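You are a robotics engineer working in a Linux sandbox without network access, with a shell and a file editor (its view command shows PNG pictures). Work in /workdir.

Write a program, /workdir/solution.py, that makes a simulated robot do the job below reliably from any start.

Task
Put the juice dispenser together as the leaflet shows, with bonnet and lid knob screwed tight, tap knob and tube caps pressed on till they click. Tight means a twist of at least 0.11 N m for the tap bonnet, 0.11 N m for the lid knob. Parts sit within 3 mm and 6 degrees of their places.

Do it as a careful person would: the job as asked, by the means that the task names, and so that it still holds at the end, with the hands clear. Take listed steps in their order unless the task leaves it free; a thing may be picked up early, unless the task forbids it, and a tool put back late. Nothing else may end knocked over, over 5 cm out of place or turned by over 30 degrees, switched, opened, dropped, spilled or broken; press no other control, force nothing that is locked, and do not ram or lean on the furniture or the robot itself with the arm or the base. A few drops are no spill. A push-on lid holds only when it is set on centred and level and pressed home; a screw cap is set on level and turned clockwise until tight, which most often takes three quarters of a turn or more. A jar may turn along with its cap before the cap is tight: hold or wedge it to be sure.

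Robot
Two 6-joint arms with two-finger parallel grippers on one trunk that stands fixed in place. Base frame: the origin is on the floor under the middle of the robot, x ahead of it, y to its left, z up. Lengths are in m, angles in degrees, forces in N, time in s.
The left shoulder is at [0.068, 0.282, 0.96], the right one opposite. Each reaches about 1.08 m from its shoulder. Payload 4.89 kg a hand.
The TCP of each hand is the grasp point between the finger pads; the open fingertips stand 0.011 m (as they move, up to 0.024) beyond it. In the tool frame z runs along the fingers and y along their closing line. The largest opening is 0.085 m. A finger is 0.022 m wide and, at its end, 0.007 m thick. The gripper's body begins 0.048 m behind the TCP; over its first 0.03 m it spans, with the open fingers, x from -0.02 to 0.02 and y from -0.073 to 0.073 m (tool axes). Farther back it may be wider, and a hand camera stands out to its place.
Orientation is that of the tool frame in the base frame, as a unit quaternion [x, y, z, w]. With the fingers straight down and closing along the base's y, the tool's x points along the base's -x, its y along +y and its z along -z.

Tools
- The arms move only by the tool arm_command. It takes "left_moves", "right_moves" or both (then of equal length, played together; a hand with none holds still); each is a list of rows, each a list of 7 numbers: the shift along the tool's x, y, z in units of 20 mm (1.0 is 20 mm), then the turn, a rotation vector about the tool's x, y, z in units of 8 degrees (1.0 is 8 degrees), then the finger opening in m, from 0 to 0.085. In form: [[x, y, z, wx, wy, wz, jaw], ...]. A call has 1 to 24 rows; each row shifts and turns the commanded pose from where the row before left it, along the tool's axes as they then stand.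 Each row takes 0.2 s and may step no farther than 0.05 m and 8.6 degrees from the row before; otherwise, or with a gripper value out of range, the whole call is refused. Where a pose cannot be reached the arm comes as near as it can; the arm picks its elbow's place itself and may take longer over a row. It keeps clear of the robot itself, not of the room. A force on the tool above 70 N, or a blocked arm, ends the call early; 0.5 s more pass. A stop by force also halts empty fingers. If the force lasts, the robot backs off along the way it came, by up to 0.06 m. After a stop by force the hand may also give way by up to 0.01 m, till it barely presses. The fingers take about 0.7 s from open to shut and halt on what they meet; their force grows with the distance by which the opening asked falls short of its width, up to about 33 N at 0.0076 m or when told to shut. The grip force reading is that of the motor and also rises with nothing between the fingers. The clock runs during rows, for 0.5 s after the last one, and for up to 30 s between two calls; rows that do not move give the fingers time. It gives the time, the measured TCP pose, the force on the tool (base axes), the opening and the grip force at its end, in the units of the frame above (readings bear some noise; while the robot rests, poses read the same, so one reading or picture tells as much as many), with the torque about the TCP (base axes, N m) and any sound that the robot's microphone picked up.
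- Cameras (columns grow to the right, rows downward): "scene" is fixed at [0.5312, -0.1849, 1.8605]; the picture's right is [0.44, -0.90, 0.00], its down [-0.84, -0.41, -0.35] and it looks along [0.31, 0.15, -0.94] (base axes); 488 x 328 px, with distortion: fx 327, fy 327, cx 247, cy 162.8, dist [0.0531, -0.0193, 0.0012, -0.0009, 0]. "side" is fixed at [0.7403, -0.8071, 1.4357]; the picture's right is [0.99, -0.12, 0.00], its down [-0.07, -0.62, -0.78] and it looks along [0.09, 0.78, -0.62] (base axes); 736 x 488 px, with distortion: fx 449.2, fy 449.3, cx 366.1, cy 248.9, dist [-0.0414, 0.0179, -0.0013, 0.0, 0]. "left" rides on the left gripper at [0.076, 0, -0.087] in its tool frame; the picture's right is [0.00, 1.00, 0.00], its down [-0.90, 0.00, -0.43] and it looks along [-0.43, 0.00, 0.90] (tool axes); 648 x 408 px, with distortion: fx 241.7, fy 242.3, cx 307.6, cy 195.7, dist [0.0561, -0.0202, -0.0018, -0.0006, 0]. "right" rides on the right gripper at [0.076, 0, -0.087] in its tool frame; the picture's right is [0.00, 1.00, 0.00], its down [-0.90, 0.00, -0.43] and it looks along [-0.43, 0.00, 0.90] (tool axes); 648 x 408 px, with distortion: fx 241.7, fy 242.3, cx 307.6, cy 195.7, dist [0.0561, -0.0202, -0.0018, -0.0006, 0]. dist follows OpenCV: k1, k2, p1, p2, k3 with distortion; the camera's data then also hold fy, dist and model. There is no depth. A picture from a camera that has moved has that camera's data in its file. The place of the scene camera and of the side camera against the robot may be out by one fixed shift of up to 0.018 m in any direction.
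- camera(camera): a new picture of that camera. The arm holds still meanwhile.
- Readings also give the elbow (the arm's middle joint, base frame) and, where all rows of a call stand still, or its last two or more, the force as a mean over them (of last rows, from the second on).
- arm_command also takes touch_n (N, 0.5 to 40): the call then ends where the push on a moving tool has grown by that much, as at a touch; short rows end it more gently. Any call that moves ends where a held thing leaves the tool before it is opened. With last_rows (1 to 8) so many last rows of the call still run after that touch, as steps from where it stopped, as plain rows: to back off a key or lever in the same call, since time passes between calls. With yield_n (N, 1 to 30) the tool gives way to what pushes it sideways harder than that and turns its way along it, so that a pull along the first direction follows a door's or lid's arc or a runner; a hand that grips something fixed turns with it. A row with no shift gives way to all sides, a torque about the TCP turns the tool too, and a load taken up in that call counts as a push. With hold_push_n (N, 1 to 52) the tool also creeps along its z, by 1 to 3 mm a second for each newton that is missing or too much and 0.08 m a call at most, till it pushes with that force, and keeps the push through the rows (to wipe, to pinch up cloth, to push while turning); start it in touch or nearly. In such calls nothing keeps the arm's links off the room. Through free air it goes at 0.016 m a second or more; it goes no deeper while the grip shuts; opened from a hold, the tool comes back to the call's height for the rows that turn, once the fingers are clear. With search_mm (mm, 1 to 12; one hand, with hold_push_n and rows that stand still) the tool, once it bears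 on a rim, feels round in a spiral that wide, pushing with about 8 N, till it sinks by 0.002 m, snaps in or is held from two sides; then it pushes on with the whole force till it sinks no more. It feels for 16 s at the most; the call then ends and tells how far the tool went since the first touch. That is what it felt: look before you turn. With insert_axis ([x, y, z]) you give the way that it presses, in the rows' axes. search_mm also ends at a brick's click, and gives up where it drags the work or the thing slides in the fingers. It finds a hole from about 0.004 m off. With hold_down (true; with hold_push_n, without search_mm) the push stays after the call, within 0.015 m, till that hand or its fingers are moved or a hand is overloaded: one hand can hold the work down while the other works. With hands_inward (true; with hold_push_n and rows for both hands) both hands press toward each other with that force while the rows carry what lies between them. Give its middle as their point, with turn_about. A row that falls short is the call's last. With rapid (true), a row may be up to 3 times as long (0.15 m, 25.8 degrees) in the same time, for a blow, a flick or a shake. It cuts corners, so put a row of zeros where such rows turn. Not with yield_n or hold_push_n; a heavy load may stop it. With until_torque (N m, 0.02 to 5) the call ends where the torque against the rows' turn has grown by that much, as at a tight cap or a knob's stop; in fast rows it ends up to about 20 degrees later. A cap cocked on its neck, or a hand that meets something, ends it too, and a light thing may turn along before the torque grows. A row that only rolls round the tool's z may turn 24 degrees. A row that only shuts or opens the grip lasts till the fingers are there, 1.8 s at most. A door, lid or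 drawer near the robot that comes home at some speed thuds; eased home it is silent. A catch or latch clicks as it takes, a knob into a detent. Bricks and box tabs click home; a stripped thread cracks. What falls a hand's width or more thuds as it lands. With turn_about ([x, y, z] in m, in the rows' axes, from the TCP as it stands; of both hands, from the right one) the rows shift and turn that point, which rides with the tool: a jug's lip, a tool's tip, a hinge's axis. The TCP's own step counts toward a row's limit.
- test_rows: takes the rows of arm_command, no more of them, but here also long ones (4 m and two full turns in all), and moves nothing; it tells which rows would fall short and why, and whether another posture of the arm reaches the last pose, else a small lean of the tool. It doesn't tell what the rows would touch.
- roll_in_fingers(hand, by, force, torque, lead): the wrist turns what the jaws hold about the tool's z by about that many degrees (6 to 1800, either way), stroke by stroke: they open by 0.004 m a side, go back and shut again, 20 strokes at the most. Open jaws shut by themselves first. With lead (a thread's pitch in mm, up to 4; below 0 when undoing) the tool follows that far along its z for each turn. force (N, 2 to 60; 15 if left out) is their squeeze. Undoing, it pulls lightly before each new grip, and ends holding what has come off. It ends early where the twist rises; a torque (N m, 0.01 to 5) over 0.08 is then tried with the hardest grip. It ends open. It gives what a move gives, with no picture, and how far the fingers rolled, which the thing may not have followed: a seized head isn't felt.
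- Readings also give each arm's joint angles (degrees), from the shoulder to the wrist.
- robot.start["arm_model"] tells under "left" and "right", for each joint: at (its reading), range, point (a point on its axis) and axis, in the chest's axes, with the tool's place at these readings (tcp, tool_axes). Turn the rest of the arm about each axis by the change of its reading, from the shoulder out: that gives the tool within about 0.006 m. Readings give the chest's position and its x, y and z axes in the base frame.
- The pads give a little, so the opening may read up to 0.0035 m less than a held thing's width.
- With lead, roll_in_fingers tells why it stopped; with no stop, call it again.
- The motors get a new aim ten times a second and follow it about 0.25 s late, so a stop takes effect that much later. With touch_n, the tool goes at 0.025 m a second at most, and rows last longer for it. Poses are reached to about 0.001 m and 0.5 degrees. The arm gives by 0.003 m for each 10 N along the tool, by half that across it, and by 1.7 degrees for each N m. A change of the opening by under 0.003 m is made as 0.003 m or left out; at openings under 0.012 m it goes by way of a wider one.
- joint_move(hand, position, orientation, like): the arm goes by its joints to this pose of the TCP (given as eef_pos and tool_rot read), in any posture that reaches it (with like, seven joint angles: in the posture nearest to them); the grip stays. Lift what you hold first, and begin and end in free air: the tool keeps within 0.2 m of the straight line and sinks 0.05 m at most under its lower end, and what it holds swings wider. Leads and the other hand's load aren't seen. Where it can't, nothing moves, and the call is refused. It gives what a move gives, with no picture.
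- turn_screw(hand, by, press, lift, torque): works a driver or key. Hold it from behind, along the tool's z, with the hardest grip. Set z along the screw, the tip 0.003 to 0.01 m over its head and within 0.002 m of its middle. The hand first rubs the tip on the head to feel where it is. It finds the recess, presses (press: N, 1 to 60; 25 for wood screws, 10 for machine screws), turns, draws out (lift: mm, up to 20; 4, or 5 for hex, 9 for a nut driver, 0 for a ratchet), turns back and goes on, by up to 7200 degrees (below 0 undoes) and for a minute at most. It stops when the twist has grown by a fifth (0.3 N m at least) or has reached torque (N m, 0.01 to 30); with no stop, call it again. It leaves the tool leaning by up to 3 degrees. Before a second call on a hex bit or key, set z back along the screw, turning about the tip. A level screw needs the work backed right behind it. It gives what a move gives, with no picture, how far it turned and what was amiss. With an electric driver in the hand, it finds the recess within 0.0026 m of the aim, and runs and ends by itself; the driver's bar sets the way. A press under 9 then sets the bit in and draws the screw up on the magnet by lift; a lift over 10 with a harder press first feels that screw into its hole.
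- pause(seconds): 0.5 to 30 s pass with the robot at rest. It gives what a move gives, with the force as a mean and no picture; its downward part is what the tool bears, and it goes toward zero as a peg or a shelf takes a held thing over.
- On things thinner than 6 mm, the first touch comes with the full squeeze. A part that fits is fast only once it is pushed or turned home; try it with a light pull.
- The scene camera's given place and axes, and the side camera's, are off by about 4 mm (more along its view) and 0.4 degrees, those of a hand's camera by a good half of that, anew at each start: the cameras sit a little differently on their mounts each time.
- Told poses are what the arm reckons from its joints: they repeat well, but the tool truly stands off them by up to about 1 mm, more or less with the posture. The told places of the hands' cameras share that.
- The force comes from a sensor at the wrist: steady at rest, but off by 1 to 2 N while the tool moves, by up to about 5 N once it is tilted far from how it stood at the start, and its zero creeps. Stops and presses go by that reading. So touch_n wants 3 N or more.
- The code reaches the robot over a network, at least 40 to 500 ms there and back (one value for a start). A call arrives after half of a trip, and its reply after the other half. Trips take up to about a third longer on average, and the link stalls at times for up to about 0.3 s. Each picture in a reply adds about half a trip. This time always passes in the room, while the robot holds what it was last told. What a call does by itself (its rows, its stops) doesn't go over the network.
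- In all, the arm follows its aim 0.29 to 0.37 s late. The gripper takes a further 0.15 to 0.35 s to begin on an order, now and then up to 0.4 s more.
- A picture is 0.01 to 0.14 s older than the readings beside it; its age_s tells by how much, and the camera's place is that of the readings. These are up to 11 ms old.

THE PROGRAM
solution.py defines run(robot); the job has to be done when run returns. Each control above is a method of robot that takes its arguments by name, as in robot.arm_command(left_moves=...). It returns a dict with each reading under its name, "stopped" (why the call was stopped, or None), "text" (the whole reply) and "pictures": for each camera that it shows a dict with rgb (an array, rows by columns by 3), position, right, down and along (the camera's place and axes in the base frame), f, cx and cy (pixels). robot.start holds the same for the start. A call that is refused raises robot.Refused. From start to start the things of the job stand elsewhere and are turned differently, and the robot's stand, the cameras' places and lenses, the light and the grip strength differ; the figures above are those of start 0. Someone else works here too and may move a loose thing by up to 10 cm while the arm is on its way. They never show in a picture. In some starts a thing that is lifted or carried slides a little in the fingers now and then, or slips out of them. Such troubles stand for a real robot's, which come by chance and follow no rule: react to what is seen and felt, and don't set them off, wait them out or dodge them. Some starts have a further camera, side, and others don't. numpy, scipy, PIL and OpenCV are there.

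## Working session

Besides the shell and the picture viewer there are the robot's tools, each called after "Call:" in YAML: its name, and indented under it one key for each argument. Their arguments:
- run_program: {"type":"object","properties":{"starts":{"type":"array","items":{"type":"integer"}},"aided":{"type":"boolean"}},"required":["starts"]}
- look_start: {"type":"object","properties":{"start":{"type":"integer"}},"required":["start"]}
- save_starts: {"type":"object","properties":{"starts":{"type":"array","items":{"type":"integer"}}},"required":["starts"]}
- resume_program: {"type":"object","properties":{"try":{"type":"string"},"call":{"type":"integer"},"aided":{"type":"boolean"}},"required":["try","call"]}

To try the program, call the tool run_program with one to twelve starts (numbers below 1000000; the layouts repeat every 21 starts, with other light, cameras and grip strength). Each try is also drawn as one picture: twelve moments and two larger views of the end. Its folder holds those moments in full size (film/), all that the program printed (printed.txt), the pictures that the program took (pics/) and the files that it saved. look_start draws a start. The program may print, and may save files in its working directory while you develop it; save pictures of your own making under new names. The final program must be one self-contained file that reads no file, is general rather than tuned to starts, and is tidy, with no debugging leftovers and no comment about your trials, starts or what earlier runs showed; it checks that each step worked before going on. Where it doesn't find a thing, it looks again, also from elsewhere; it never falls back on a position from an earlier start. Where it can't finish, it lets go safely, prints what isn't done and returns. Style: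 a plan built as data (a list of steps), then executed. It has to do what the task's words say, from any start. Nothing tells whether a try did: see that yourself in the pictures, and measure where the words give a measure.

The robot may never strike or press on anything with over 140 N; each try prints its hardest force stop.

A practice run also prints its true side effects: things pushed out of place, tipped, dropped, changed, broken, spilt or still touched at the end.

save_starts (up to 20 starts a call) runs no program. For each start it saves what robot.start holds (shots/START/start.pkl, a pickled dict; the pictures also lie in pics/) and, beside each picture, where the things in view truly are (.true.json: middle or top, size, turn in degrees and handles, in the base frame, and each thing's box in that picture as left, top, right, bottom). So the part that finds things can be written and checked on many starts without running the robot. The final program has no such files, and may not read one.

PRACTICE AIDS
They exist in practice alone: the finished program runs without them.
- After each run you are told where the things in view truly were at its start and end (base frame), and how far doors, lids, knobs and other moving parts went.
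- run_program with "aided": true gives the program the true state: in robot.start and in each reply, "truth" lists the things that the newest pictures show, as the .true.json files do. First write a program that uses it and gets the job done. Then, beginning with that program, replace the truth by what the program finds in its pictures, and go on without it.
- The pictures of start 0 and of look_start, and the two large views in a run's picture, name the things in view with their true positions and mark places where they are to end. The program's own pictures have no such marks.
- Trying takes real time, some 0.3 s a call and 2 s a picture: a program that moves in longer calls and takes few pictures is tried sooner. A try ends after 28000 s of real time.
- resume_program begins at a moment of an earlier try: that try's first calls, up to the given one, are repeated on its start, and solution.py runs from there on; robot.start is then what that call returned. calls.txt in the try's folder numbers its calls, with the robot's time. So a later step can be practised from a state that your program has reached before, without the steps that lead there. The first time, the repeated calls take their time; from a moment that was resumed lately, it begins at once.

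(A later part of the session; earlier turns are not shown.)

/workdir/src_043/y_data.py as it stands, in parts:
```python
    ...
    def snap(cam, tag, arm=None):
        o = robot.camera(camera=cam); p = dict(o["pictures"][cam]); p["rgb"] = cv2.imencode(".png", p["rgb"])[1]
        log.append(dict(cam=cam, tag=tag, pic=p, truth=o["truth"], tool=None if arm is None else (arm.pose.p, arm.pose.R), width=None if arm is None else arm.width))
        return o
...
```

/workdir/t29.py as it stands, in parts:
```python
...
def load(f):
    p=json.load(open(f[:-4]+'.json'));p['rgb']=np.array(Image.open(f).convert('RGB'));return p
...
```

```bash
cd /workdir && cat src/f_plan.py src/e_grasps.py
```

```text
# ---------------------------------------------------------------- the plan

@dataclass
class Seat:
    """Where a part belongs on its host (mm). Its heights above that place: `entry`, where it meets the host
    if it misses; `loose`, where it lies till it is fastened; `hover`, from where it goes straight down.
    A `blind` seat is hidden by the part in the hand."""
    host: str
    at: tuple
    entry: float
    hover: float
    loose: float = 0.0
    blind: bool = False


SEATS = {
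    "pan": Seat("stand", (130, 0, 12), entry=5, hover=40),
    "grate": Seat("pan", (0, 0, 4), entry=16, hover=50),
    "tank": Seat("stand", (0, 0, 112), entry=14, hover=45),
    "plunger": Seat("tank", (125, 0, 16), entry=30, hover=60),
    "bonnet": Seat("plunger", (0, 0, 18), entry=40, hover=75, loose=11),
    "tap knob": Seat("plunger", (0, 0, 48), entry=10, hover=45, loose=1),
    "ice tube": Seat("tank", (0, -34, 4), entry=17, hover=150),
    "infuser": Seat("tank", (0, 36, 4), entry=17, hover=150),
    "ice cap": Seat("ice tube", (0, 0, 103), entry=9, hover=55, loose=1),
    "infuser cap": Seat("infuser", (0, 0, 103), entry=9, hover=55, loose=1),
    "lid": Seat("tank", (0, 0, 127), entry=8, hover=55, blind=True),
    "lid knob": Seat("lid", (0, 0, 26), entry=12, hover=45, loose=3),
}


@dataclass
class Step:
    """An action of the job on a part. `push` (N) bears on a part while it is screwed on;
    `steady` is what the other hand holds down meanwhile."""
    action: str
    part: str
    push: float = 0.0
    steady: str = ""

    def __str__(self):
        return f"{self.action} the {self.part}"


PLAN = [
    Step("position", "stand"),
    Step("place", "pan"),
    Step("place", "grate"),
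    Step("place", "tank"),
    Step("place", "plunger"),
    Step("place", "bonnet"),
    Step("screw", "bonnet", push=3),
    Step("place", "tap knob"),
    Step("press", "tap knob", steady="tank"),
    Step("place", "ice tube"),
    Step("place", "infuser"),
    Step("place", "ice cap"),
    Step("press", "ice cap"),
    Step("place", "infuser cap"),
    Step("press", "infuser cap"),
    Step("place", "lid"),
    Step("place", "lid knob"),
    Step("screw", "lid knob", push=15),
    Step("centre", "bonnet"),
]

RELAY_COST = 6.0
TUMBLED = 30


@dataclass
class Carry:
    """A way to take a part by one grasp and put it at `goal` by another of the same kind."""
    cost: float
    arm: Arm
    take: Grasp
    put: Grasp
    goal: Pose


def cheapest(carries):
    return min(filter(None, carries), key=lambda carry: carry.cost, default=None)


def elbow_room(place):
    """The room that a hand needs at and before a place on the table, as the pose of a stand that would fill it."""
    return upright(*place[:2], TABLE_Z, bearing(arm_base(np.sign(place[1])) - place))


class Planner:
    """Works out which arm does what from where. It moves nothing. `whim` varies its choices."""

    def __init__(self, room, arms):
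        self.room, self.arms = room, arms
        self.whim, self.dice = 0.0, np.random.default_rng(0)

    def seat(self, name):
        host = self.room.things[SEATS[name].host]
        return upright(*host @ (np.array(SEATS[name].at) * MM), host.yaw)

    def holds(self, name, pose, rise=0.0):
        """The best grasp of each kind by which a part can be held at that pose: {(arm, kind): (cost, grasp)}."""
        found = [(cost + self.whim * self.dice.random(), arm, grasp) for arm in self.arms
                 for cost, grasp in usable_grasps(arm, name, pose, max(rise, standoff(name, pose)))]
        return {(arm, grasp.kind): (cost, grasp) for cost, arm, grasp in sorted(found, key=lambda hold: -hold[0])}

    @staticmethod
    def carry(takes, puts, goal, extra=0.0):
        return cheapest(Carry(takes[key][0] + puts[key][0] + extra, key[0], takes[key][1], puts[key][1], goal)
                        for key in takes if key in puts)

    def blockers(self, name):
        """The fewest loose parts that have to make room before a hand can get at a part. None if that is no help."""
        room, pose = self.room, self.room.things[name]
        others = sorted(room.loose(name), key=lambda other: norm(room.things[other].p - pose.p))
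        for some in chain.from_iterable(combinations(others[:4], count) for count in range(3)):
            with room.imagined():
                if all(self.holds(part, room.things.pop(part)) for part in (*some[::-1], name)):
                    return some[::-1]
        return None

    def free_places(self, name, ways, stand_poses=()):
        """For each free spot on the table, the handiest first: the poses with room for a part lying in these ways."""
        radius = girth(name)
        spots = self.room.table @ level_grid(TABLE_HALF - radius - 0.06, 0.02).reshape(-1, 3)
        balls = np.stack([np.c_[spots + height * UP, np.full(len(spots), radius)] for height in (0.01, 0.06, 0.13)])
        gap = self.room.clearance(balls, ("table", name)).min(0)
        for pose in stand_poses:
            gap = np.minimum(gap, distance_to("stand", pose, balls[..., :3]).min(0) - radius)
        reach = np.sort([norm((spots - arm_base(arm.side))[:, :2]) for arm in self.arms], 0)
        cost = np.maximum(reach - [[0.75], [0.85]], 0).sum(0) + 3 * np.maximum(0.08 - gap, 0)
        cost += 0.15 * (norm(spots - self.room.things[name].p) + norm(spots - self.room.things["stand"].p))
        cost += 0.02 * self.whim * self.dice.random(len(spots))
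        cost[gap < 0.025] = np.inf
        while np.isfinite(cost.min()):
            spot = spots[cost.argmin()]
            cost[norm(spots - spot) < 0.06] = np.inf
            poses = [upright(*spot, self.room.things["stand"].yaw + yaw) @ way
                     for way in ways for yaw in range(0, 360, 45 if turnable(name, way) else 360)]
            yield [pose for pose in poses if self.room.clearance(balls_round(name, pose), ("table", name)).min() > 0.02
                   and all(gap_between(name, pose, "stand", other) > 0.02 for other in stand_poses)]

    def next_carry(self, name):
        """The carry that brings a part to its seat or, if that is awkward, to a place from where it is easier.
        None if there is neither."""
        seat = self.seat(name)
        takes, puts = self.holds(name, self.room.things[name]), self.holds(name, seat, SEATS[name].hover * MM)
        if not takes or not puts:
            raise Trouble(f"no hand can get at the {name}" + ("'s seat" if takes else ""))
        puts = {key: (cost + (grasp.lean / 8) ** 2, grasp) for key, (cost, grasp) in puts.items()}
        best = self.carry(takes, puts, seat)
        least = sum(min(cost for cost, _ in holds.values()) for holds in (takes, puts)) + RELAY_COST
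        for pose in islice(chain.from_iterable(self.free_places(name, [Pose()])), 56):
            if best and best.cost < least + 4:
                break
            holds = self.holds(name, pose)
            onward = self.carry(holds, puts, seat)
            best = cheapest([best, onward and self.carry(takes, holds, pose, RELAY_COST + onward.cost)])
        return best

    def toward_upright(self, name, takes, poses):
        """The first carry of the cheapest chain over these poses that ends at an upright one."""
        holds = {pose: self.holds(name, pose) for pose in poses}
        to_go = {pose: 0.0 for pose in poses if pose.tilt < 1}
        for _ in range(2):
            for pose in poses:
                carry = cheapest(self.carry(holds[pose], holds[goal], goal, rest) for goal, rest in to_go.items())
                if carry:
                    to_go[pose] = min(to_go.get(pose, np.inf), carry.cost + RELAY_COST)
        return cheapest(self.carry(takes, holds[goal], goal, rest) for goal, rest in to_go.items())

    def carry_aside(self, name, stand_poses=()):
        """The first of the carries that leave a part upright at a free place on the table. None if there is none."""
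        pose = self.room.things[name]
        takes = self.holds(name, pose)
        if not takes:
            raise Trouble(f"no hand can get at the {name}")
        places = self.free_places(name, rests(name) if pose.tilt > TUMBLED else [Pose()], stand_poses)
        carries = (self.toward_upright(name, takes, poses) for poses in places)
        return min(islice(filter(None, carries), 4), key=lambda carry: carry.cost // 3, default=None)

    def upright_yaws(self, arm, name, tcp, opening, gap):
        """The longest run of yaws at which the hand, fingers down, is free at that place and can come from above."""
        yaws = np.arange(0, 360, 3)
        tools = [Pose(tcp, tool_rot(yaw)) for yaw in yaws]
        free = arm.reaches(tools) & arm.reaches([tool.raised(0.06) for tool in tools])
        free &= arm.ball_gaps(tools, opening, (name, SEATS[name].host)).min(1) > gap
        yaws, free = np.roll(yaws, -free.argmin()), np.roll(free, -free.argmin())
        return np.unwrap(max(np.split(yaws, np.flatnonzero(~free)), key=len)[1:], period=360)

    def stroke(self, name):
        """How to screw a part: the arm, its pose where a stroke begins and the stroke's angle. None if none can."""
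        tcp = self.seat(name) @ grasps(name)[0].pose.p + 0.004 * UP
        runs = {arm: self.upright_yaws(arm, name, tcp, GRIPS[name][0].opening, 0.003) for arm in self.arms}
        arm = max(runs, key=lambda arm: min(len(runs[arm]), 50) - 10 * norm(tcp - arm_base(arm.side)))
        if len(runs[arm]) < 12:
            return None
        angle = min(np.ptp(runs[arm]), 120)
        return arm, Pose(tcp, tool_rot(runs[arm].mean() + angle / 2)), angle

    def pressing(self, step):
        """How to press a part: the arm, its pose at the touch, and that of the other hand on what it steadies.
        None if none can."""
        top = self.seat(step.part).p + 2 * middle(step.part) + tip_reach(0) * UP
        ways = []
        for arm in self.arms:
            tools = [Pose(top, tool_rot(yaw)) for yaw in self.upright_yaws(arm, step.part, top, 0, 0.004)[::4]]
            if not tools:
                continue
            costs = crowding(arm.ball_gaps(tools, 0, (step.part,))) + strain(arm, tools)
            if not step.steady:
                ways += [(cost, arm, tool, None) for cost, tool in zip(costs, tools)]
                continue
            held = self.room.things[step.steady]
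            presser = arm.balls(tools + [tool.raised(0.1) for tool in tools], OPEN)
            for grasp_cost, grasp in usable_grasps(arm.other, step.steady, held, standoff(step.steady, held)):
                touch = grasp.pose.raised(2 * middle(step.steady)[2] - grasp.grip.floor * MM)
                lever = norm((held @ touch.p - top)[:2])
                if lever < 0.17 or abs(grasp.lean) > 30:
                    continue
                gaps = apart(arm.other.balls([held @ touch], OPEN), presser).reshape(2, -1).min(0)
                ways += [(cost + grasp_cost - 100 * min(gap, 0.09) - 150 * lever, arm, tool, touch)
                         for cost, tool, gap in zip(costs, tools, gaps) if gap > 0.04]
        return min(ways, key=lambda way: way[0] + self.whim * self.dice.random())[1:] if ways else None

    def centring(self, name):
        """The arm and its pose (in the stand's frame) with the fingers left and right of a part on the tap."""
        stand = self.room.things["stand"]
        with self.room.imagined():
            self.room.move("tank", self.seat("tank"))
            pose = Pose(self.seat(name).p, stand.R)
            ways = [(cost + 30 * abs(grasp.pose.R[0, 1]), arm, stand.inv() @ pose @ grasp.pose) for arm in self.arms
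                    for cost, grasp in usable_grasps(arm, name, pose, 0.05) if abs(grasp.pose.R[1, 1]) > 0.8]
        if not ways:
            raise Trouble(f"no hand can get at the {name}")
        return min(ways, key=lambda way: way[0])[1:]

    def in_the_way(self, way, steps):
        """The loose parts to be moved first if the stand is slid along these poses and the steps are done there.

        None if they cannot be moved, or the steps cannot be done there with some reach to spare.
        """
        room = self.room
        with room.imagined():
            movers = [name for name, pose in room.loose().items()
                      if any(gap_between(name, pose, "stand", other) < 0.02 for other in way[1:])]
            room.things = room.without(*movers)
            room.move("stand", way[-1].shifted((0.02 if way[1:] else 0.008, 0, 0)))
            for step in steps:
                if step.action == "place":
                    if not self.holds(step.part, self.seat(step.part), SEATS[step.part].hover * MM):
                        return None
                    if step.part not in movers and not self.holds(step.part, room.things[step.part]):
                        movers.append(step.part)
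                    room.things[step.part] = self.seat(step.part)
                elif step.action == "screw" and not self.stroke(step.part):
                    return None
                elif step.action == "press" and not self.pressing(step):
                    return None
        return None if any(self.blockers(name) is None for name in movers) else movers

    def slide(self, start, goal):
        """The carry that slides the stand, pulling it by its rim so that it does not swing round."""
        centre, along = np.array([*SHAPES["stand"][0].at, 0]) * MM, heading(bearing(start.inv() @ goal.p))
        takes = {key: (cost + 100 * abs(np.cross(grasp.pose.p - centre, along)[2]) - 40 * grasp.pose.p @ along, grasp)
                 for key, (cost, grasp) in self.holds("stand", start).items()}
        carry = self.carry(takes, self.holds("stand", goal), goal)
        if not carry:
            raise Trouble("no hand can slide the stand")
        return carry

    def site(self, steps):
        """The shortest slide of the stand to where both arms can do the steps: its poses and the parts in the way."""
        room, stand = self.room, self.room.things["stand"]
        shifts, tried = shift_grid((320, 320, 0), 10), []
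        axis, tap = (np.sort([norm((stand @ point + shifts - arm_base(arm.side))[:, :2]) for arm in self.arms], 0)
                     for point in ((0, 0, 0), np.array(SEATS["plunger"].at) * MM))
        stretch = np.max([axis[0] - 0.83, 0.5 * (axis[1] - 0.92), tap[0] - 0.87, 0 * tap[0]], 0)
        corners = room.table.inv() @ (stand @ hull("stand") + shifts[:, None])
        brink = np.maximum(np.abs(corners[..., :2]) - TABLE_HALF + 0.015, 0).max((1, 2))
        cost = 0.5 * norm(shifts) + 1.5 * stretch + shifts.any(1) * (0.02 + 10 * brink)
        for k in np.argsort(cost):
            shift, goal = shifts[k], stand.shifted(shifts[k])
            if max(stretch[k], brink[k]) > 0.04 or any(norm(shift - other) < 0.025 for other in tried):
                continue
            if shift.any() and gap_between("stand", goal, "leaflet", room.things["leaflet"]) < 0.02:
                continue
            way = [stand.shifted(share * shift) for share in np.linspace(0, 1, 1 + int(np.ceil(norm(shift) / 0.02)))]
            movers = self.in_the_way(way, steps)
            if movers is not None:
                return way, movers
            tried.append(shift)
            if len(tried) == 60:
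                break
        raise Trouble("there is no place where both arms can work on the stand")


# ---------------------------------------------------------------- grasps

@dataclass(frozen=True)
class Grip:
    """How a part is held (mm, in its frame, or in that of the part on its head if `flipped`).

    The fingertips reach down to `tips`. When they lean, their lower corners reach to `floor`, and they go some way
    `past` the part's axis. At `spots` off that axis the fingers close along the radius, or turned from it by `turn`.
    """
    width: float
    tips: float
    floor: float
    spots: tuple = ((0, 0),)
    turn: float = 0.0
    lean: int = 90
    past: float = 3.5
    flipped: bool = False

    @property
    def opening(self):
        return max(self.width + 16, 22) * MM


def rim_spots(radius, angles):
    return tuple(tuple(radius * heading(angle)[:2]) for angle in angles)


def end_spots(y):
    return (0, y), (0, -y)


def either_way_up(grip, **changes):
    return [grip, replace(grip, flipped=True, **changes)]


GRIPS = {
    "stand": [Grip(5.4, 114.5, 114.5, rim_spots(78.6, range(30, 331, 15)), lean=30)],
    "pan": [Grip(2.8, 8, 6, end_spots(48.6)), *either_way_up(Grip(56, 4, 2.5, end_spots(32), 90))],
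    "grate": [Grip(2.4, 19, 18, end_spots(44.6)), *either_way_up(Grip(48.6, 4, 2.5, end_spots(28), 90))],
    "tank": [Grip(3.7, 103, 103, rim_spots(73.2, range(0, 360, 15)), lean=50, past=14)],
    "plunger": [Grip(6, 38, 31, past=2.5), Grip(20, 42, 30, past=3, flipped=True)],
    "bonnet": either_way_up(Grip(40, 2.5, 2.5)),
    "tap knob": either_way_up(Grip(24.5, 8, 2.5), tips=2.5),
    "ice tube": either_way_up(Grip(40, 85, 74, past=8)),
    "infuser": either_way_up(Grip(32, 85, 74, past=8)),
    "ice cap": either_way_up(Grip(46.6, 2.5, 2.5)),
    "infuser cap": either_way_up(Grip(38.6, 2.5, 2.5)),
    "lid": [Grip(28, 14.5, 14.5)],
    "lid knob": either_way_up(Grip(33.6, 10, 2.5), tips=2.5),
}


@dataclass
class Grasp:
    """A tool pose in a part's frame. Grasps of one kind differ only by the part's symmetry."""
    grip: Grip
    lean: float
    kind: tuple
    pose: Pose


@cache
def grasps(name):
    found = []
    for number, grip in enumerate(GRIPS[name]):
        frame = end_for_end(name) if grip.flipped else Pose()
        for spot, lean in product(grip.spots, sorted(range(-grip.lean, grip.lean + 1, 10), key=abs)):
            sine, cosine = abs(np.sin(np.radians(lean))), np.cos(np.radians(lean))
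            lift = max(11 * sine - (grip.tips - grip.floor), 0)
            yaws = range(0, 360, 15) if is_round(name) else bearing(spot) + grip.turn + np.array([90, -90])
            for way, yaw in enumerate(yaws):
                R = tool_rot(yaw, lean)
                tips = (*spot, grip.tips + lift) + np.sign(lean) * max(lift * cosine, grip.past) * sine * heading(yaw)
                kind = (number, lean, way, spot)[:2 if is_round(name) else 3 if len(grip.spots) == 2 else 4]
                found.append(Grasp(grip, lean, kind, frame @ Pose(tips * MM - tip_reach(grip.width * MM) * R[:, 2], R)))
    return found


def standoff(name, pose):
    """How far above its grasp the hand looks at the part."""
    return min(np.ptp(heights(name, pose)), 0.032) + 0.023


def crowding(gaps):
    """A cost for each row of gaps round the hand."""
    lack = np.maximum(0.015 - gaps, 0) ** 2
    return 2e4 * lack.max(1) + 4e3 * lack.sum(1)


def strain(arm, tools):
    """A cost for each pose, by how near it is to the arm's limits."""
    spare, _, roll, _ = posture(arm.side, tools)
    return np.abs(roll) / 180 + 50 * np.maximum(0.03 - spare, 0)


def usable_grasps(arm, name, pose, rise):
    """The grasps by which the arm can hold the part at that pose and raise it that far, as (cost, grasp) pairs."""
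    for grip in GRIPS[name]:
        hand = hand_balls(grip.width * MM)
        options = [(grasp, pose @ grasp.pose) for grasp in grasps(name) if grasp.grip is grip]
        options = [(grasp, tool) for grasp, tool in options if tool.R[2, 2] < -0.45 and abs(tool.R[2, 1]) < 0.45
                   and (hand[:, :3] @ tool.R[2] - hand[:, 3]).min() + tool.p[2] > TABLE_Z + 0.001]
        for height in (0, rise):
            options = options and list(compress(options, arm.reaches([tool.raised(height) for _, tool in options])))
        if not options:
            continue
        tools = [tool for _, tool in options]
        gaps = np.min([arm.ball_gaps([tool.raised(height) for tool in tools], opening, (name, "table"))
                       for height, opening in [(0, grip.width * MM), *product((0, 0.025, 0.06), [grip.opening])]], 0)
        for (grasp, tool), cost, gap in zip(options, crowding(gaps) + strain(arm, tools), gaps.min(1)):
            if gap > 0.001:
                yield cost + (180 - tool.tilt) / 8 + 20 * abs(tool.R[2, 1]) + grip.turn / 30, grasp
```

```bash
cd /workdir && sed -n 1,75p src/a_core.py && cat src/d_motion.py && cat src/x_dev.py src/z_log.py
```

```text
"""Assembles the juice dispenser as its leaflet shows.

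Lengths are in metres and angles in degrees; the shapes of the parts alone are given in millimetres.
"""
import re
from contextlib import contextmanager
from copy import copy
from dataclasses import dataclass, replace
from functools import cache, cached_property
from itertools import chain, combinations, compress, islice, product

import cv2
import numpy as np
from scipy.ndimage import maximum_filter1d
from scipy.spatial.transform import Rotation

MM = 0.001
UP = np.array([0.0, 0.0, 1.0])
TABLE_Z = 0.74
TABLE_HALF = np.array([0.35, 0.665])


class Trouble(Exception):
    """A step did not go as it should."""


# ---------------------------------------------------------------- poses

def rot(vector):
    """Rotation matrix of a rotation vector in degrees."""
    return Rotation.from_rotvec(np.array(vector, float), degrees=True).as_matrix()


def rotvec(matrix):
    return Rotation.from_matrix(matrix).as_rotvec(degrees=True)


def wrap(angle, period=360.0):
    return (angle + period / 2) % period - period / 2


def bearing(vector):
    return float(np.degrees(np.arctan2(vector[1], vector[0])))


def heading(angle):
    return np.array([np.cos(np.radians(angle)), np.sin(np.radians(angle)), 0.0])


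def norm(vector, axis=-1):
    return np.linalg.norm(vector, axis=axis)


class Pose:
    """A rigid transform; `@` chains it with another or applies it to points."""

    def __init__(self, p=(0.0, 0.0, 0.0), R=None):
        self.p = np.array(p, float)
        self.R = np.eye(3) if R is None else R

    def __matmul__(self, other):
        if isinstance(other, Pose):
            return Pose(self @ other.p, self.R @ other.R)
        return np.asarray(other, float) @ self.R.T + self.p

    def inv(self):
        return Pose(-self.p @ self.R, self.R.T)

    def shifted(self, shift):
        return Pose(self.p + shift, self.R)

    def raised(self, height):
        return self.shifted(height * UP)

    def turned(self, angle, centre=None):
# ---------------------------------------------------------------- the room and the arms

class Room:
    """Where the table and the things on it are, which parts sit on which and which may have tipped over,
    and whether all that is known for sure."""

    def __init__(self):
        self.table = None
        self.things = {}
        self.hosts = {}
        self.upset = set()
        self.known = False

    def without(self, *names):
        return {name: pose for name, pose in self.things.items() if name not in names}

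    def loose(self, *skip):
        """The parts that are not yet built in."""
        return self.without("stand", "leaflet", *self.hosts, *skip)

    def stack(self, name, pose):
        """A thing at that pose, with all the parts that sit on it: {name: pose}."""
        stack = {name: pose}
        for part, host in self.hosts.items():
            if host == name:
                stack.update(self.stack(part, pose @ self.things[name].inv() @ self.things[part]))
        return stack

    def move(self, name, pose):
        self.things.update(self.stack(name, pose))

    def sights(self, name, pose, views):
        """What the views would show of that stack: (view, outline in the thing's frame) pairs."""
        stack = self.stack(name, pose)
        things = {**self.things, **stack}
        sights = [(view, np.vstack([placed(pose.inv() @ at, seen_outline(part, at, view, things))
                                    for part, at in stack.items()])) for view in views]
        return [(view, outline) for view, outline in sights if len(outline) >= 8]

    @contextmanager
    def imagined(self):
        """Whatever is changed within is undone afterwards."""
        real = self.things, self.hosts
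        self.things, self.hosts = dict(self.things), dict(self.hosts)
        try:
            yield
        finally:
            self.things, self.hosts = real

    def over_table(self, points, margin=0.0):
        return bool((np.abs((self.table.inv() @ points)[..., :2]) < TABLE_HALF - margin).all())

    def fits(self, name, pose):
        """Whether the part could be there: clear of the others, and not inside one that is hollow."""
        skip = ("table", "leaflet", *self.stack(name, pose))
        inside = any(norm(other.p - pose.p) < (0.075 if part == "tank" else 0.012)
                     for part, other in self.without(*skip).items())
        return not inside and self.clearance(balls_round(name, pose), skip).min() > -0.008

    def clearance(self, balls, skip=()):
        """For each ball, the gap to the nearest of table, walls and things."""
        centres, radii = balls[..., :3], balls[..., 3]
        local = self.table.inv() @ centres
        gap = np.minimum(TABLE_HALF[0] + 0.02 - local[..., 0], TABLE_HALF[1] + 0.24 + local[..., 1])
        if "table" not in skip:
            gap = np.minimum(gap, local[..., 2])
        for name, pose in self.things.items():
            if name not in skip:
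                near = norm(centres - pose.p) < extent(name) + radii + 0.1
                gap[near] = np.minimum(gap[near], distance_to(name, pose, centres[near]))
        return gap - radii

    def skyline(self, *skip):
        """A height above every part, wherever it may have been moved to."""
        tops = [heights(name, pose)[1] for name, pose in self.without("leaflet", *skip).items()]
        return max([heights("tank", self.table)[1], *tops]) + 0.015


def apart(first, second):
    """Gaps between each posture of one arm and each of the other, both given as rows of balls."""
    a, b = first[:, None, -19:, None], second[None, :, None, -19:]
    return (norm(a[..., :3] - b[..., :3]) - a[..., 3] - b[..., 3]).min((2, 3))


class Arm:
    """One arm: its readings, its moves and what it holds.

    `aim` is its commanded pose, `station` where the other arm has to reckon with it, `load` the part that it holds,
    `in_hand` that part's pose in the tool frame and `source` where it was taken from.
    """

    def __init__(self, robot, name, room):
        self.robot, self.name, self.room = robot, name, room
        self.side = 1 if name == "left" else -1
        self.home = self.station = Pose((0.35, 0.39 * self.side, 1.11), tool_rot(0))
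        self.other = None
        self.mount = None
        self.jaw = OPEN
        self.load = self.in_hand = self.source = None
        self.clicked = False
        self.read(robot.start)
        self.aim = self.first = self.pose

    def read(self, reply):
        self.stopped = reply.get("stopped")
        self.pose = Pose(reply[self.name + "_eef_pos"], Rotation.from_quat(reply[self.name + "_tool_rot"]).as_matrix())
        self.force = np.array(reply[self.name + "_contact_force"], float)
        self.torque = np.array(reply[self.name + "_torque"], float)
        self.width = reply[self.name + "_gripper_width"]
        self.clicked |= bool(re.search("heard.*(snap|click)", reply.get("text", "")))
        if self.load:
            self.room.things[self.load] = self.pose @ self.in_hand
            if self.width < 0.0008 or "left the tool" in (self.stopped or ""):
                lost, self.load, self.aim = self.load, None, self.pose
                self.room.things[lost] = grounded(lost, self.room.things[lost])
                self.room.upset.add(lost)
                raise Trouble(f"the {lost} slipped out of the fingers")

    def send(self, rows, **options):
        """Plays rows and keeps track of the commanded pose. Tells why they were stopped, if they were."""
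        moves = {self.name + "_moves": [[float(v) for v in (*row, self.jaw)] for row in rows]}
        self.read(self.robot.arm_command(**moves, **options))
        for row in rows:
            self.aim = self.aim @ Pose(0.02 * np.array(row[:3]), rot(8 * np.array(row[3:])))
        off, turn = self.pose.p - self.aim.p, rotvec(self.pose.R @ self.aim.R.T)
        share = 1.0 if self.stopped or norm(off) > 0.001 or norm(turn) > 0.6 else 0.3
        self.aim = Pose(self.aim.p + share * off, rot(share * turn) @ self.aim.R)
        return self.stopped

    def follow(self, poses, **options):
        for k in range(0, len(poses), 24):
            steps = [a.inv() @ b for a, b in zip([self.aim] + poses[k:], poses[k:k + 24])]
            if self.send([[*step.p / 0.02, *rotvec(step.R) / 8] for step in steps], **options):
                break
        return self.stopped

    def line(self, goal, step=0.02):
        if self.follow(between(self.aim, goal, step, 8)):
            raise Trouble(f"the {self.name} arm met something")

    def feel(self, goal, force, step=0.005):
        """Goes slowly toward the goal. Tells whether it met something."""
        return bool(self.follow(between(self.aim, goal, step, 8), touch_n=force))

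    def set_jaw(self, opening):
        if opening != self.jaw:
            self.jaw = opening
            self.send([STILL] * 2)
            self.aim = self.pose

    def picture(self):
        self.read(self.robot.pause(seconds=0.5))
        self.aim = self.pose
        return self.robot.camera(camera=self.name)["pictures"][self.name]

    def look(self):
        return View(self.picture(), self.pose, self.width, self.mount)

    def reaches(self, poses, spare=0.008):
        reach, bend, roll, _ = posture(self.side, poses)
        return (reach > spare) & (np.abs(roll) < 170) & (bend > 20) & (bend < 160)

    def balls(self, poses, opening, loaded=False):
        """For each pose, balls round the load, the hand and the arm."""
        balls = hand_balls(opening)
        if loaded:
            balls = np.vstack([balls_round(self.load, self.in_hand), balls])
        hand = np.array([np.c_[pose @ balls[:, :3], balls[:, 3]] for pose in poses])
        return np.concatenate([hand, posture(self.side, poses)[3]], 1)

    def ball_gaps(self, poses, opening, skip=(), loaded=False):
        balls = self.balls(poses, opening, loaded)
        to_other = apart(balls, self.other.balls([self.other.station], OPEN))[:, 0] - 0.03
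        return np.c_[self.room.clearance(balls, skip), to_other]

    def gaps(self, poses):
        """For each pose, the smallest gap between the arm as it is now and anything else."""
        return self.ball_gaps(poses, max(self.jaw, self.width), (self.load,), bool(self.load)).min(1)

    def lowest(self, poses):
        """For each pose, the height of the lowest point of hand and load."""
        balls = self.balls(poses, max(self.jaw, self.width), bool(self.load))
        return (balls[..., 2] - balls[..., 3]).min(1)

    def at_heights(self, poses, levels, slant=False):
        """The poses moved to those heights, straight or along the fingers, and drawn in to stay within reach."""
        poses = [pose.shifted((z - pose.p[2]) * (pose.R[:, 2] / pose.R[2, 2] if slant and z > pose.p[2] else UP))
                 for pose, z in zip(poses, levels)]
        for _ in range(6):
            lacks = 0.005 - posture(self.side, poses)[0]
            if lacks.max() < 0.001:
                break
            poses = [pose.shifted(1.1 * max(lack, 0) * heading(bearing(arm_base(self.side) - pose.p)))
                     for pose, lack in zip(poses, lacks)]
        return poses

    def rise(self, height):
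        self.line(self.at_heights([self.aim], [self.aim.p[2] + height])[0], 0.01)

    def track(self, goal, bulge):
        """Poses from here to the goal along a bow that bulges sideways by that much, without the wrist wrapping."""
        for long_way in (False, True):
            poses = [self.aim] + between(self.aim, goal, 0.03 if self.load else 0.04, 8, long_way)
            if np.abs(np.diff(posture(self.side, poses)[2])).max() < 90:
                break
        aside = bulge * heading(bearing(goal.p - self.aim.p) + 90)
        return [pose.shifted(np.sin(t) * aside) for pose, t in zip(poses, np.linspace(0, np.pi, len(poses)))]

    def way_over(self, track, margin, slant):
        """Poses that follow the track, rising once to clear all by the margin. None if they cannot.

        A load is carried no higher than need be; an empty hand stays above all parts.
        """
        start, goal = track[0], track[-1]
        own = np.array([pose.p[2] for pose in track])
        levels = own - self.lowest(track) + TABLE_Z + 0.025
        if not (self.load and self.room.known):
            levels = np.maximum(own - self.lowest(track) + self.room.skyline(self.load), own)
        levels[[0, -1]] = np.maximum(levels, own)[[0, -1]]
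        blocked = np.arange(len(track))
        while len(blocked) and levels.max() < 1.4:
            blocked = blocked[self.gaps(self.at_heights([track[k] for k in blocked], levels[blocked], slant)) < margin]
            levels[blocked] += 0.015
        levels = maximum_filter1d(levels, 3)
        levels = np.minimum(np.maximum.accumulate(levels), np.maximum.accumulate(levels[::-1])[::-1])
        up, down = np.arange(own[0], levels[0], 0.04)[1:], np.arange(own[-1], levels[-1], 0.04)[:0:-1]
        lifted = self.at_heights([start] * len(up) + track + [goal] * len(down), [*up, *levels, *down], slant)
        stops = [start, *lifted, goal]
        poses = [pose for a, b in zip(stops, stops[1:]) if b is goal or norm(b.p - a.p) > 0.001 or b.R is not a.R
                 for pose in between(a, b, 3 * margin, 8.3)]
        wanted = np.full(len(poses), 0.003)
        for end, gap in zip((start, goal), self.gaps([start, goal])):
            wanted = np.minimum(wanted, [gap - 0.002 + max(norm(pose.p - end.p) - 0.13, 0) for pose in poses])
        free = not len(blocked) and (posture(self.side, poses)[0] > 0).all() and (self.gaps(poses) > wanted).all()
        return poses if free else None

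    def hazard(self, poses):
        """How bad it would be to lose the load on this way: high up, near the table's edge or over the tank."""
        places = np.array([pose @ self.in_hand.p for pose in poses])
        over_tank = norm((places - self.room.things["tank"].p)[:, :2]) < 0.09
        near_edge = np.array([not self.room.over_table(place, 0.07) for place in places])
        return (places[:, 2] - TABLE_Z + 0.08 + 0.3 * over_tank + 0.3 * near_edge).sum()

    def route(self, goal):
        """Poses of a free way to the goal, or None."""
        bulges = norm((goal.p - self.aim.p)[:2]) * np.array([0, 0.2, -0.2, 0.4, -0.4])
        for margin, slant in product((0.016, 0.006), (False, True)):
            ways = filter(None, (self.way_over(self.track(goal, bulge), margin, slant) for bulge in bulges))
            way = min(ways, key=self.hazard, default=None) if self.load else next(ways, None)
            if way:
                return way
        return None

    def travel(self, goal):
        """Goes to the goal by a free way, feeling its way where it ends among the parts."""
        if self.other.station is self.other.home and goal is not self.home:
            self.other.park()
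        poses = self.route(goal)
        if not poses:
            self.back_off()
            poses = self.route(goal)
        if not poses:
            raise Trouble(f"the {self.name} arm finds no free way")
        open_air = self.lowest(poses) > self.room.skyline(self.load) - 0.002
        if self.load and self.room.known:
            open_air |= np.array([norm((pose.p - goal.p)[:2]) > 0.06 for pose in poses])
        fast = np.flatnonzero([True, *open_air])[-1]
        if self.follow(poses[:fast]) or self.follow(poses[fast:], touch_n=8):
            raise Trouble(f"the {self.name} arm met something on its way")

    def back_off(self):
        """Feels its way a little toward where there is more room, as out from under an overhang."""
        goals = [self.aim.shifted(shift).raised(0.03) for shift in shift_grid((50, 50, 0), 50)]
        ways = [between(self.aim, goal, 0.01, 8) for goal in goals]
        self.follow(max(ways, key=lambda way: self.reaches(way, 0).mean() + self.gaps(way).mean()), touch_n=6)

    def park(self):
        if norm(self.pose.p - self.home.p) > 0.02:
            self.travel(self.home)


import pickle
np.set_printoptions(precision=4, suppress=True, linewidth=200)
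TRUE_NAMES = {"juice dispenser stand": "stand", "drip pan": "pan", "drip grate": "grate", "juice tank": "tank", "tap plunger": "plunger",
    "ice tube": "ice tube", "fruit infuser": "infuser", "tank lid": "lid", "tap bonnet": "bonnet", "tap knob": "tap knob",
    "ice tube cap": "ice cap", "fruit infuser cap": "infuser cap", "lid knob": "lid knob", "juice dispenser leaflet": "leaflet"}
def true_poses(truth):
    out = {}
    for t in truth:
        n = TRUE_NAMES.get(t["name"])
        if n is None: continue
        yaw = t["yaw"] - 90
        P = upright(*t["centre"][:2], t["foot_top_z"][0], yaw)
        if n == "stand": P = P @ Pose((-0.0435, 0, 0))
        if n == "tank": P = P @ Pose((-0.0325, 0, 0))
        if n == "leaflet":
            P = upright(*t["centre"][:2], 0.75, t["yaw"] + 90) @ Pose((-0.085, 0, 0), rot((0, -56, 0)))
        P.true_tilt = t["tilt"]
        out[n] = P
    return out
import time, builtins, traceback
_T = {}; _RAW = {}; _LOG = open("log.txt", "w"); _SNAP = []; _N = [0, 0, 0.0]
def _log(*a): print("[%d p%d %.0f]" % tuple(_N), *a, file=_LOG, flush=True)
def _upd(o):
    for t in o.get("truth", []): _RAW[TRUE_NAMES.get(t["name"])] = t
    _T.update(true_poses(o.get("truth", [])))
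def _err(n, P):
    if n not in _T: return "at %s tilt %.1f" % (P.p.round(4), P.tilt)
    t = _RAW[n]; c = P @ ({"stand": .0435, "tank": .0325}.get(n, 0), 0, {"lid knob": .0145}.get(n, middle(n)[2]))
    return "err %s%s tilt %.1f/%s" % (((c - t["centre"]) / MM).round(1), "" if is_round(n) else " yaw %.1f" % wrap(P.yaw - _T[n].yaw, 180), P.tilt, t["tilt"])
_HOOK = []
class _Bot:
    def __init__(s, r): s.r = r; s.start = r.start; s.Refused = r.Refused; _upd(r.start)
    def __getattr__(s, k):
        def f(**kw):
            if _N[2] > _LIMIT: raise RuntimeError("too long")
            for h in _HOOK: kw = h(s.r, k, kw)
            t0 = time.time(); o = getattr(s.r, k)(**kw); _upd(o); _N[0] += 1; _N[1] += k == "camera"; _N[2] = o.get("clock", _N[2]); _TM[k == "camera"] += time.time() - t0
            if k == "camera":
                p = dict(o["pictures"][kw["camera"]]); p["rgb"] = cv2.imencode(".jpg", p["rgb"], [cv2.IMWRITE_JPEG_QUALITY, 99, cv2.IMWRITE_JPEG_SAMPLING_FACTOR, cv2.IMWRITE_JPEG_SAMPLING_FACTOR_444])[1]
                a = {a.name: a for a in _JOB[0].arms}.get(kw["camera"]); R = _JOB[0].room
                _SNAP.append(dict(cam=kw["camera"], pic=p, truth=list(_RAW.values()), tool=a and (a.pose.p, a.pose.R), width=a and a.width, tag=str(_JOB[0].todo[0]),
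                    things={n: (P.p, P.R) for n, P in R.things.items()}, hosts=dict(R.hosts), table=R.table and (R.table.p, R.table.R), load=a and a.load, mount=a and a.mount and (a.mount.p, a.mount.R),
                    arms=[(b.pose.p, b.pose.R) for b in _JOB[0].arms], by=[f.name for f in traceback.extract_stack()[-7:-1]]))
            for l in o["text"].split("\n"):
                if l.startswith("heard") or "short" in l and not l.startswith("truth"): _log("    TEXT", l[:200])
            if o.get("stopped") and "as much as was asked" not in o["stopped"] and "torque grew" not in o["stopped"]: _log("    STOP", o["stopped"][:80])
            return o
        return f
_JOB = []; _TM = [0, 0]; _LIMIT = 3000
def _wrap(cls, name, say):
    f = getattr(cls, name)
    def g(s, *a, **k):
        try: r = f(s, *a, **k)
        except Trouble as e:
            if not getattr(e, "seen", 0):
                e.seen = 1; n = _JOB[0].todo and _JOB[0].todo[0].part; t = n and _RAW.get(n)
                _log("TROUBLE in", name, e, "support %.2f" % _SUP[0], t and (t["centre"], t["tilt"]))
            raise
        m = say(s, r, *a)
        if m: _log(m)
        return r
    setattr(cls, name, g)
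_SUP = [0]; _fo = refit
def refit(*a):
    r = _fo(*a); _SUP[0] = r[1]; return r
def _rel(n):
    if n not in _T or n not in SEATS: return ""
    h = SEATS[n].host; Q = _T[h].inv() @ _T[n]
    return "true off %s yaw %.0f tilt %s" % ((Q.p / MM - SEATS[n].at).round(1), 0 if is_round(n) else wrap(Q.yaw, 180), _RAW[n]["tilt"])
_PECK = []; _LIKE = []
_wrap(Job, "__init__", lambda s, r, *a: _JOB.append(s))
_wrap(Eyes, "spot", lambda s, r, v, n, *a: "    spot %s %.2f moved %.1f %s" % (n, _SUP[0], r / MM, _err(n, s.room.things[n])))
_wrap(Eyes, "spot_load", lambda s, r, a, v: "    load %s %.2f slide %.1f turn %.1f %s" % (a.load, _SUP[0], r[0] / MM, r[1], _err(a.load, s.room.things[a.load])))
_wrap(Job, "pick", lambda s, r, n, c: "  picked %s %s lean %.0f cost %.0f goal %s %.0f" % (n, c.arm.name, c.put.lean, c.cost, c.goal.p.round(3), c.goal.tilt))
_wrap(Eyes, "survey", lambda s, r, *a: "SURVEY " + "; ".join("%s %s" % (n, _err(n, P)) for n, P in s.room.things.items() if n != "leaflet" and n in _T and norm(P.p - _T[n].p) > .003))
_wrap(Chart, "standing", lambda s, r, n: "    standing %s %.2f %s" % (n, r.merit, _err(n, r.pose)) if r.merit < 0.58 or s.known else None)
_wrap(Chart, "lying", lambda s, r, n, *a: "    lying %s: %s" % (n, " | ".join("m%.2f e%.0f %s" % (f.merit, f.evidence, _err(n, f.pose)) for f in r[:3])))
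_wrap(Eyes, "inspect", lambda s, r, n, g: "  INSPECT %s at %s: m%.2f e%.0f %s" % (n, g.p.round(3), r.merit, r.evidence, _err(n, r.pose)))
_wrap(View, "likeness", lambda s, r, *a: r is not None and _LIKE.append((a[1].mean(0).round(2).tobytes(), r)))
def _like(s):
    d = {}
    for k, r in _LIKE: d[k] = max(d.get(k, -1), r)
    del _LIKE[:]; names = {(P @ hull(n)).mean(0).round(2).tobytes(): n for n, P in s.room.things.items()}
    return "    watch %s%d %s" % ("" if s.room.known else "UNKNOWN ", len(d), ["%s %.2f" % (names.get(k), r) for k, r in sorted(d.items(), key=lambda x: x[1])[:2]])
_wrap(Eyes, "watch", lambda s, r: _like(s))
_wrap(Arm, "feel", lambda s, r, g, f, *a: _PECK.append("%.1f%s" % ((s.pose.p - g.p)[2] / MM, "!" * r)) if f == 3 and a[0] != .0015 else None)
_wrap(Job, "insert", lambda s, r, a, o: "  PECKS %s %s %d %s" % (a.load, r, len(_PECK) - r, " ".join(_PECK.pop(0) for _ in list(_PECK))))
_seated = Eyes.seated
def _seated2(s, n, *a):
    P, H = s.room.things[n], s.planner.seat(n); r = _seated(s, n, *a)
    if norm(P.p - H.p) < .05: _log("    seat", n, r, ((H.inv() @ P).p / MM).round(1), "tilt %.1f proud %.1f" % (P.tilt, (heights(n, P)[1] - heights(n, H)[1]) / MM))
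    return r
Eyes.seated = _seated2
for _a in ("clear_hands", "take", "put_down", "set_aside", "do"): _wrap(Job, _a, lambda *a: None)
_wrap(Planner, "site", lambda s, r, st: "  site %s %s" % ((r[0][-1].p - r[0][0].p).round(2), r[1]))
_wrap(Arm, "send", lambda s, r, rows: "      f %s tq %.2f z %.4f %s" % (s.force.round(1), s.torque[2], s.pose.p[2], r and r[:20]) if s.jaw == 0 and _JOB[0].todo and not s.load and (norm(s.force) > 2.5 or r) else None)
for _a in ("position", "place", "screw", "press", "centre"): _wrap(Job, _a, lambda s, r, st: "DONE %s %s" % (st, _rel(st.part)))
_persist = Job.persist
def _skipping(s, st, attempts, action):
    if not _T or isinstance(st, str): return _persist(s, st, attempts, action)
    if _persist(s, st, 4, action): return True
    _log("SKIPPED", st, _RAW[st.part])
    if st.part in ("stand", "tank"): return False
    if st.action == "place":
        gone = [st.part] + [n for n in SEATS if SEATS[n].host == st.part]
        s.todo[1:] = [x for x in s.todo if x.part not in gone]; (SMALL_PARTS if st.part in SMALL_PARTS else BIG_PARTS).remove(st.part); s.room.things[st.part] = _T[st.part]
    return True
Job.persist = _skipping
_run = run
def run(robot):
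    t = time.time()
    try: _run(_Bot(robot))
    except Exception: _log("CRASH", traceback.format_exc())
    for n in SEATS:
        if _T: _log("END", n, _rel(n))
    _log("FINISHED", len(_JOB[0].todo), "left; real %.0f s" % (time.time() - t), np.round(_TM))
    pickle.dump(_SNAP, open("snap.pkl", "wb"))
```

```bash
cd /workdir && cat > ends2.py <<'E'
import numpy as np, sys
np.set_printoptions(linewidth=220, suppress=True)
N=["stand","pan","grate","tank","plunger","ice","inf","lid","bonnet","tknob","icap","fcap","lknob"]
HOME=dict(pan=(130,0,762),grate=(130,0,771),tank=(32.5,0,919),plunger=(125,0,897),ice=(0,-34,912),inf=(0,36,912),lid=(0,0,998),bonnet=(125,0,894),tknob=(125,0,929),icap=(0,-34,967),fcap=(0,36,967),lknob=(0,0,1020))
show=['pan','tank','plunger','ice','inf','icap','fcap','lid','lknob']
print('     ',' '.join('%-11s'%n for n in show));A=[]
for l in sys.stdin:
    v=l.replace('|',' ').split();k=v[0];a=dict(zip(N,np.array(v[1:40],float).reshape(13,3)));y=np.array(v[40:],float)
    t=np.radians(y[0]-90);R=np.array([[np.cos(t),-np.sin(t),0],[np.sin(t),np.cos(t),0],[0,0,1]]);o=a['stand']*(1,1,0)-R@(43.5,0,0)
    e={n:(a[n]-o)@R-HOME[n] for n in HOME};A.append([e[n][:2] for n in show])
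    print(k,' '.join('%5.1f %5.1f'%tuple(e[n][:2]) for n in show))
A=np.array(A);print('avg',' '.join('%5.1f %5.1f'%tuple(x) for x in A.mean(0)));print('std',' '.join('%5.1f %5.1f'%tuple(x) for x in A.std(0)))
E
python3 ends2.py < v/ends_043.txt; ls runs | tail -50 | tr '\n' ' '; python3 - <<'E'
import pickle,glob
f=sorted(glob.glob('/workdir/runs/032_*/snap.pkl'));print(f)
if f:
    s=pickle.load(open(f[0],'rb'));print(len(s));print(s[-1]['truth'][:3])
E
```

```text
      pan         tank        plunger     ice         inf         icap        fcap        lid         lknob      
176  -0.9  -1.2  -1.1   1.2  -1.0  -0.9  -0.5   1.3  -0.3   1.6  -0.5   1.3  -0.3   1.6  -1.3   2.7  -1.3   2.7
177   0.8  -0.4  -0.4   0.4  -0.0  -1.7  -1.0   0.1   0.2   0.2  -1.0   0.1   0.2   0.2  -0.6   0.1  -0.6   0.1
178   0.5   1.0  -1.0  -1.0  -0.5  -1.0  -0.5  -1.0  -0.5  -1.0  -0.5  -1.0  -0.5  -1.0  -1.5  -1.0  -1.5  -1.0
179  -0.5  -0.5  -1.0   1.2  -0.5   1.6  -0.1   1.8   0.2   1.8  -0.1   1.8   0.2   1.8  -0.5   1.8  -0.5   1.8
180  -0.0  -0.5   0.0   1.1  -0.1  -0.5  -0.3   2.8   0.9   1.8  -0.3   2.8   0.9   1.8   0.3   3.3   0.3   3.3
181  -1.0   0.1  -0.0   0.2  -0.2  -1.5  -1.2   0.5  -0.0  -0.3  -1.2   0.5  -0.0  -0.3  -0.8  -0.4  -0.8  -0.4
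182   0.5  -0.5   0.0   1.2   0.5  -1.4  -0.1   0.8   1.2   1.7  -0.1   0.8   1.2   1.7   0.5   2.8   0.5   2.8
183  -0.8   0.8  -0.2  -0.3  -0.3  -2.2  -0.4   0.1  -0.1   0.7  -0.4   0.1  -0.1   0.7   0.3   1.0   0.3   1.0
184  -0.6   1.4  -1.4   0.2  -1.7   1.0  -0.8  -0.9  -1.9   0.7  -0.8  -0.9  -1.9   0.7  -2.6  -0.4  -2.6  -0.4
185   1.2  -0.3  -1.0  -0.5  -0.6  -2.2  -0.7   0.4  -0.2  -0.1  -0.7   0.4  -0.2  -0.1  -0.9   0.6  -0.9   0.6
186   0.6  -0.6   0.0   0.6  -0.5  -1.2  -1.3   0.3   0.3   0.3  -1.3   0.3   0.3   0.3  -1.5   0.4  -1.5   0.4
188  -0.2   0.5  -1.1   0.9  -1.4   2.0  -0.7   0.0  -1.8   0.2  -0.7   0.0  -1.8   0.2  -1.8   1.1  -1.8   1.1
189  -0.4   0.0  -0.0   0.6  -1.4  -0.2  -1.4   0.4  -0.8   1.5  -1.4   0.4  -0.8   1.5  -1.5   0.4  -1.5   0.4
190   1.4   0.3   1.6   1.1   1.5  -0.8   0.6   0.3   2.8   1.4   0.6   0.3   2.8   1.4   0.3   1.0   0.3   1.0
191   0.8   0.0  -0.4   0.5  -0.9  -1.0  -2.1   0.4  -0.1   1.3  -2.1   0.4  -0.1   1.3  -0.5   0.6  -0.5   0.6
192   0.1   0.1  -1.1   1.0  -1.2  -0.4  -1.8   1.0  -0.9   0.8  -1.8   1.0  -0.9   0.8  -1.6   0.9  -1.6   0.9
193  -0.4  -0.5   0.0   0.6   0.5  -1.3  -0.3   1.2   0.3   0.3  -0.3   1.2   0.3   0.3   0.5   1.3   0.5   1.3
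194   0.5   1.0   0.0   1.0  -0.5  -0.0  -0.5   2.0   0.5   2.0  -0.5   2.0   0.5   2.0  -0.5   1.0  -0.5   1.0
195  -0.2   0.5  -1.1   0.9  -1.3   1.0  -0.9   2.0  -0.9   1.3  -0.9   2.0  -0.9   1.3  -0.9   2.1  -0.9   2.1
196   0.3   0.5  -0.7   1.0  -0.7  -0.1  -1.6   1.2  -0.5   0.9  -1.6   1.2  -0.5   0.9  -0.4   1.7  -0.4   1.7
208   0.8   0.6  -1.1   0.9  -1.1  -1.0  -1.8   0.9  -0.8   0.3  -1.8   0.9  -0.8   0.3  -1.8   1.1  -1.8   1.1
avg   0.1   0.1  -0.5   0.6  -0.5  -0.6  -0.8   0.7  -0.1   0.8  -0.8   0.7  -0.1   0.8  -0.8   1.1  -0.8   1.1
std   0.7   0.6   0.7   0.6   0.7   1.1   0.7   0.9   1.0   0.8   0.7   0.9   1.0   0.8   0.9   1.1   0.9   1.1
038_start167 039_start168 039_start169 039_start170 039_start171 039_start172 039_start173 039_start174 039_start175 039_start187 040_start10 040_start3 040_start4 040_start5 040_start6 040_start7 040_start8 040_start9 041_start11 041_start13 041_start3 041_start5 041_start6 041_start9 042_start11 042_start3 042_start5 042_start6 042_start9 043_start176 043_start177 043_start178 043_start179 043_start180 043_start181 043_start182 043_start183 043_start184 043_start185 043_start186 043_start188 044_start189 044_start190 044_start191 044_start192 044_start193 044_start194 044_start195 044_start196 044_start208 ['/workdir/runs/032_start120/snap.pkl', '/workdir/runs/032_start130/snap.pkl', '/workdir/runs/032_start133/snap.pkl', '/workdir/runs/032_start134/snap.pkl', '/workdir/runs/032_start135/snap.pkl', '/workdir/runs/032_start136/snap.pkl', '/workdir/runs/032_start137/snap.pkl', '/workdir/runs/032_start138/snap.pkl', '/workdir/runs/032_start139/snap.pkl', '/workdir/runs/032_start140/snap.pkl', '/workdir/runs/032_start141/snap.pkl', '/workdir/runs/032_start142/snap.pkl']
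157
[{'name': 'juice dispenser stand', 'centre': [0.758, 0.138, 0.803], 'size': [0.17, 0.257, 0.126], 'yaw': -103.0, 'tilt': 0, 'foot_top_z': [0.74, 0.866]}, {'name': 'drip pan', 'centre': [0.674, 0.157, 0.762], 'size': [0.1, 0.056, 0.02], 'yaw': 78.0, 'tilt': 0, 'foot_top_z': [0.752, 0.772]}, {'name': 'drip grate', 'centre': [0.674, 0.157, 0.771], 'size': [0.093, 0.049, 0.031], 'yaw': -103.0, 'tilt': 0, 'foot_top_z': [0.756, 0.787]}]
```

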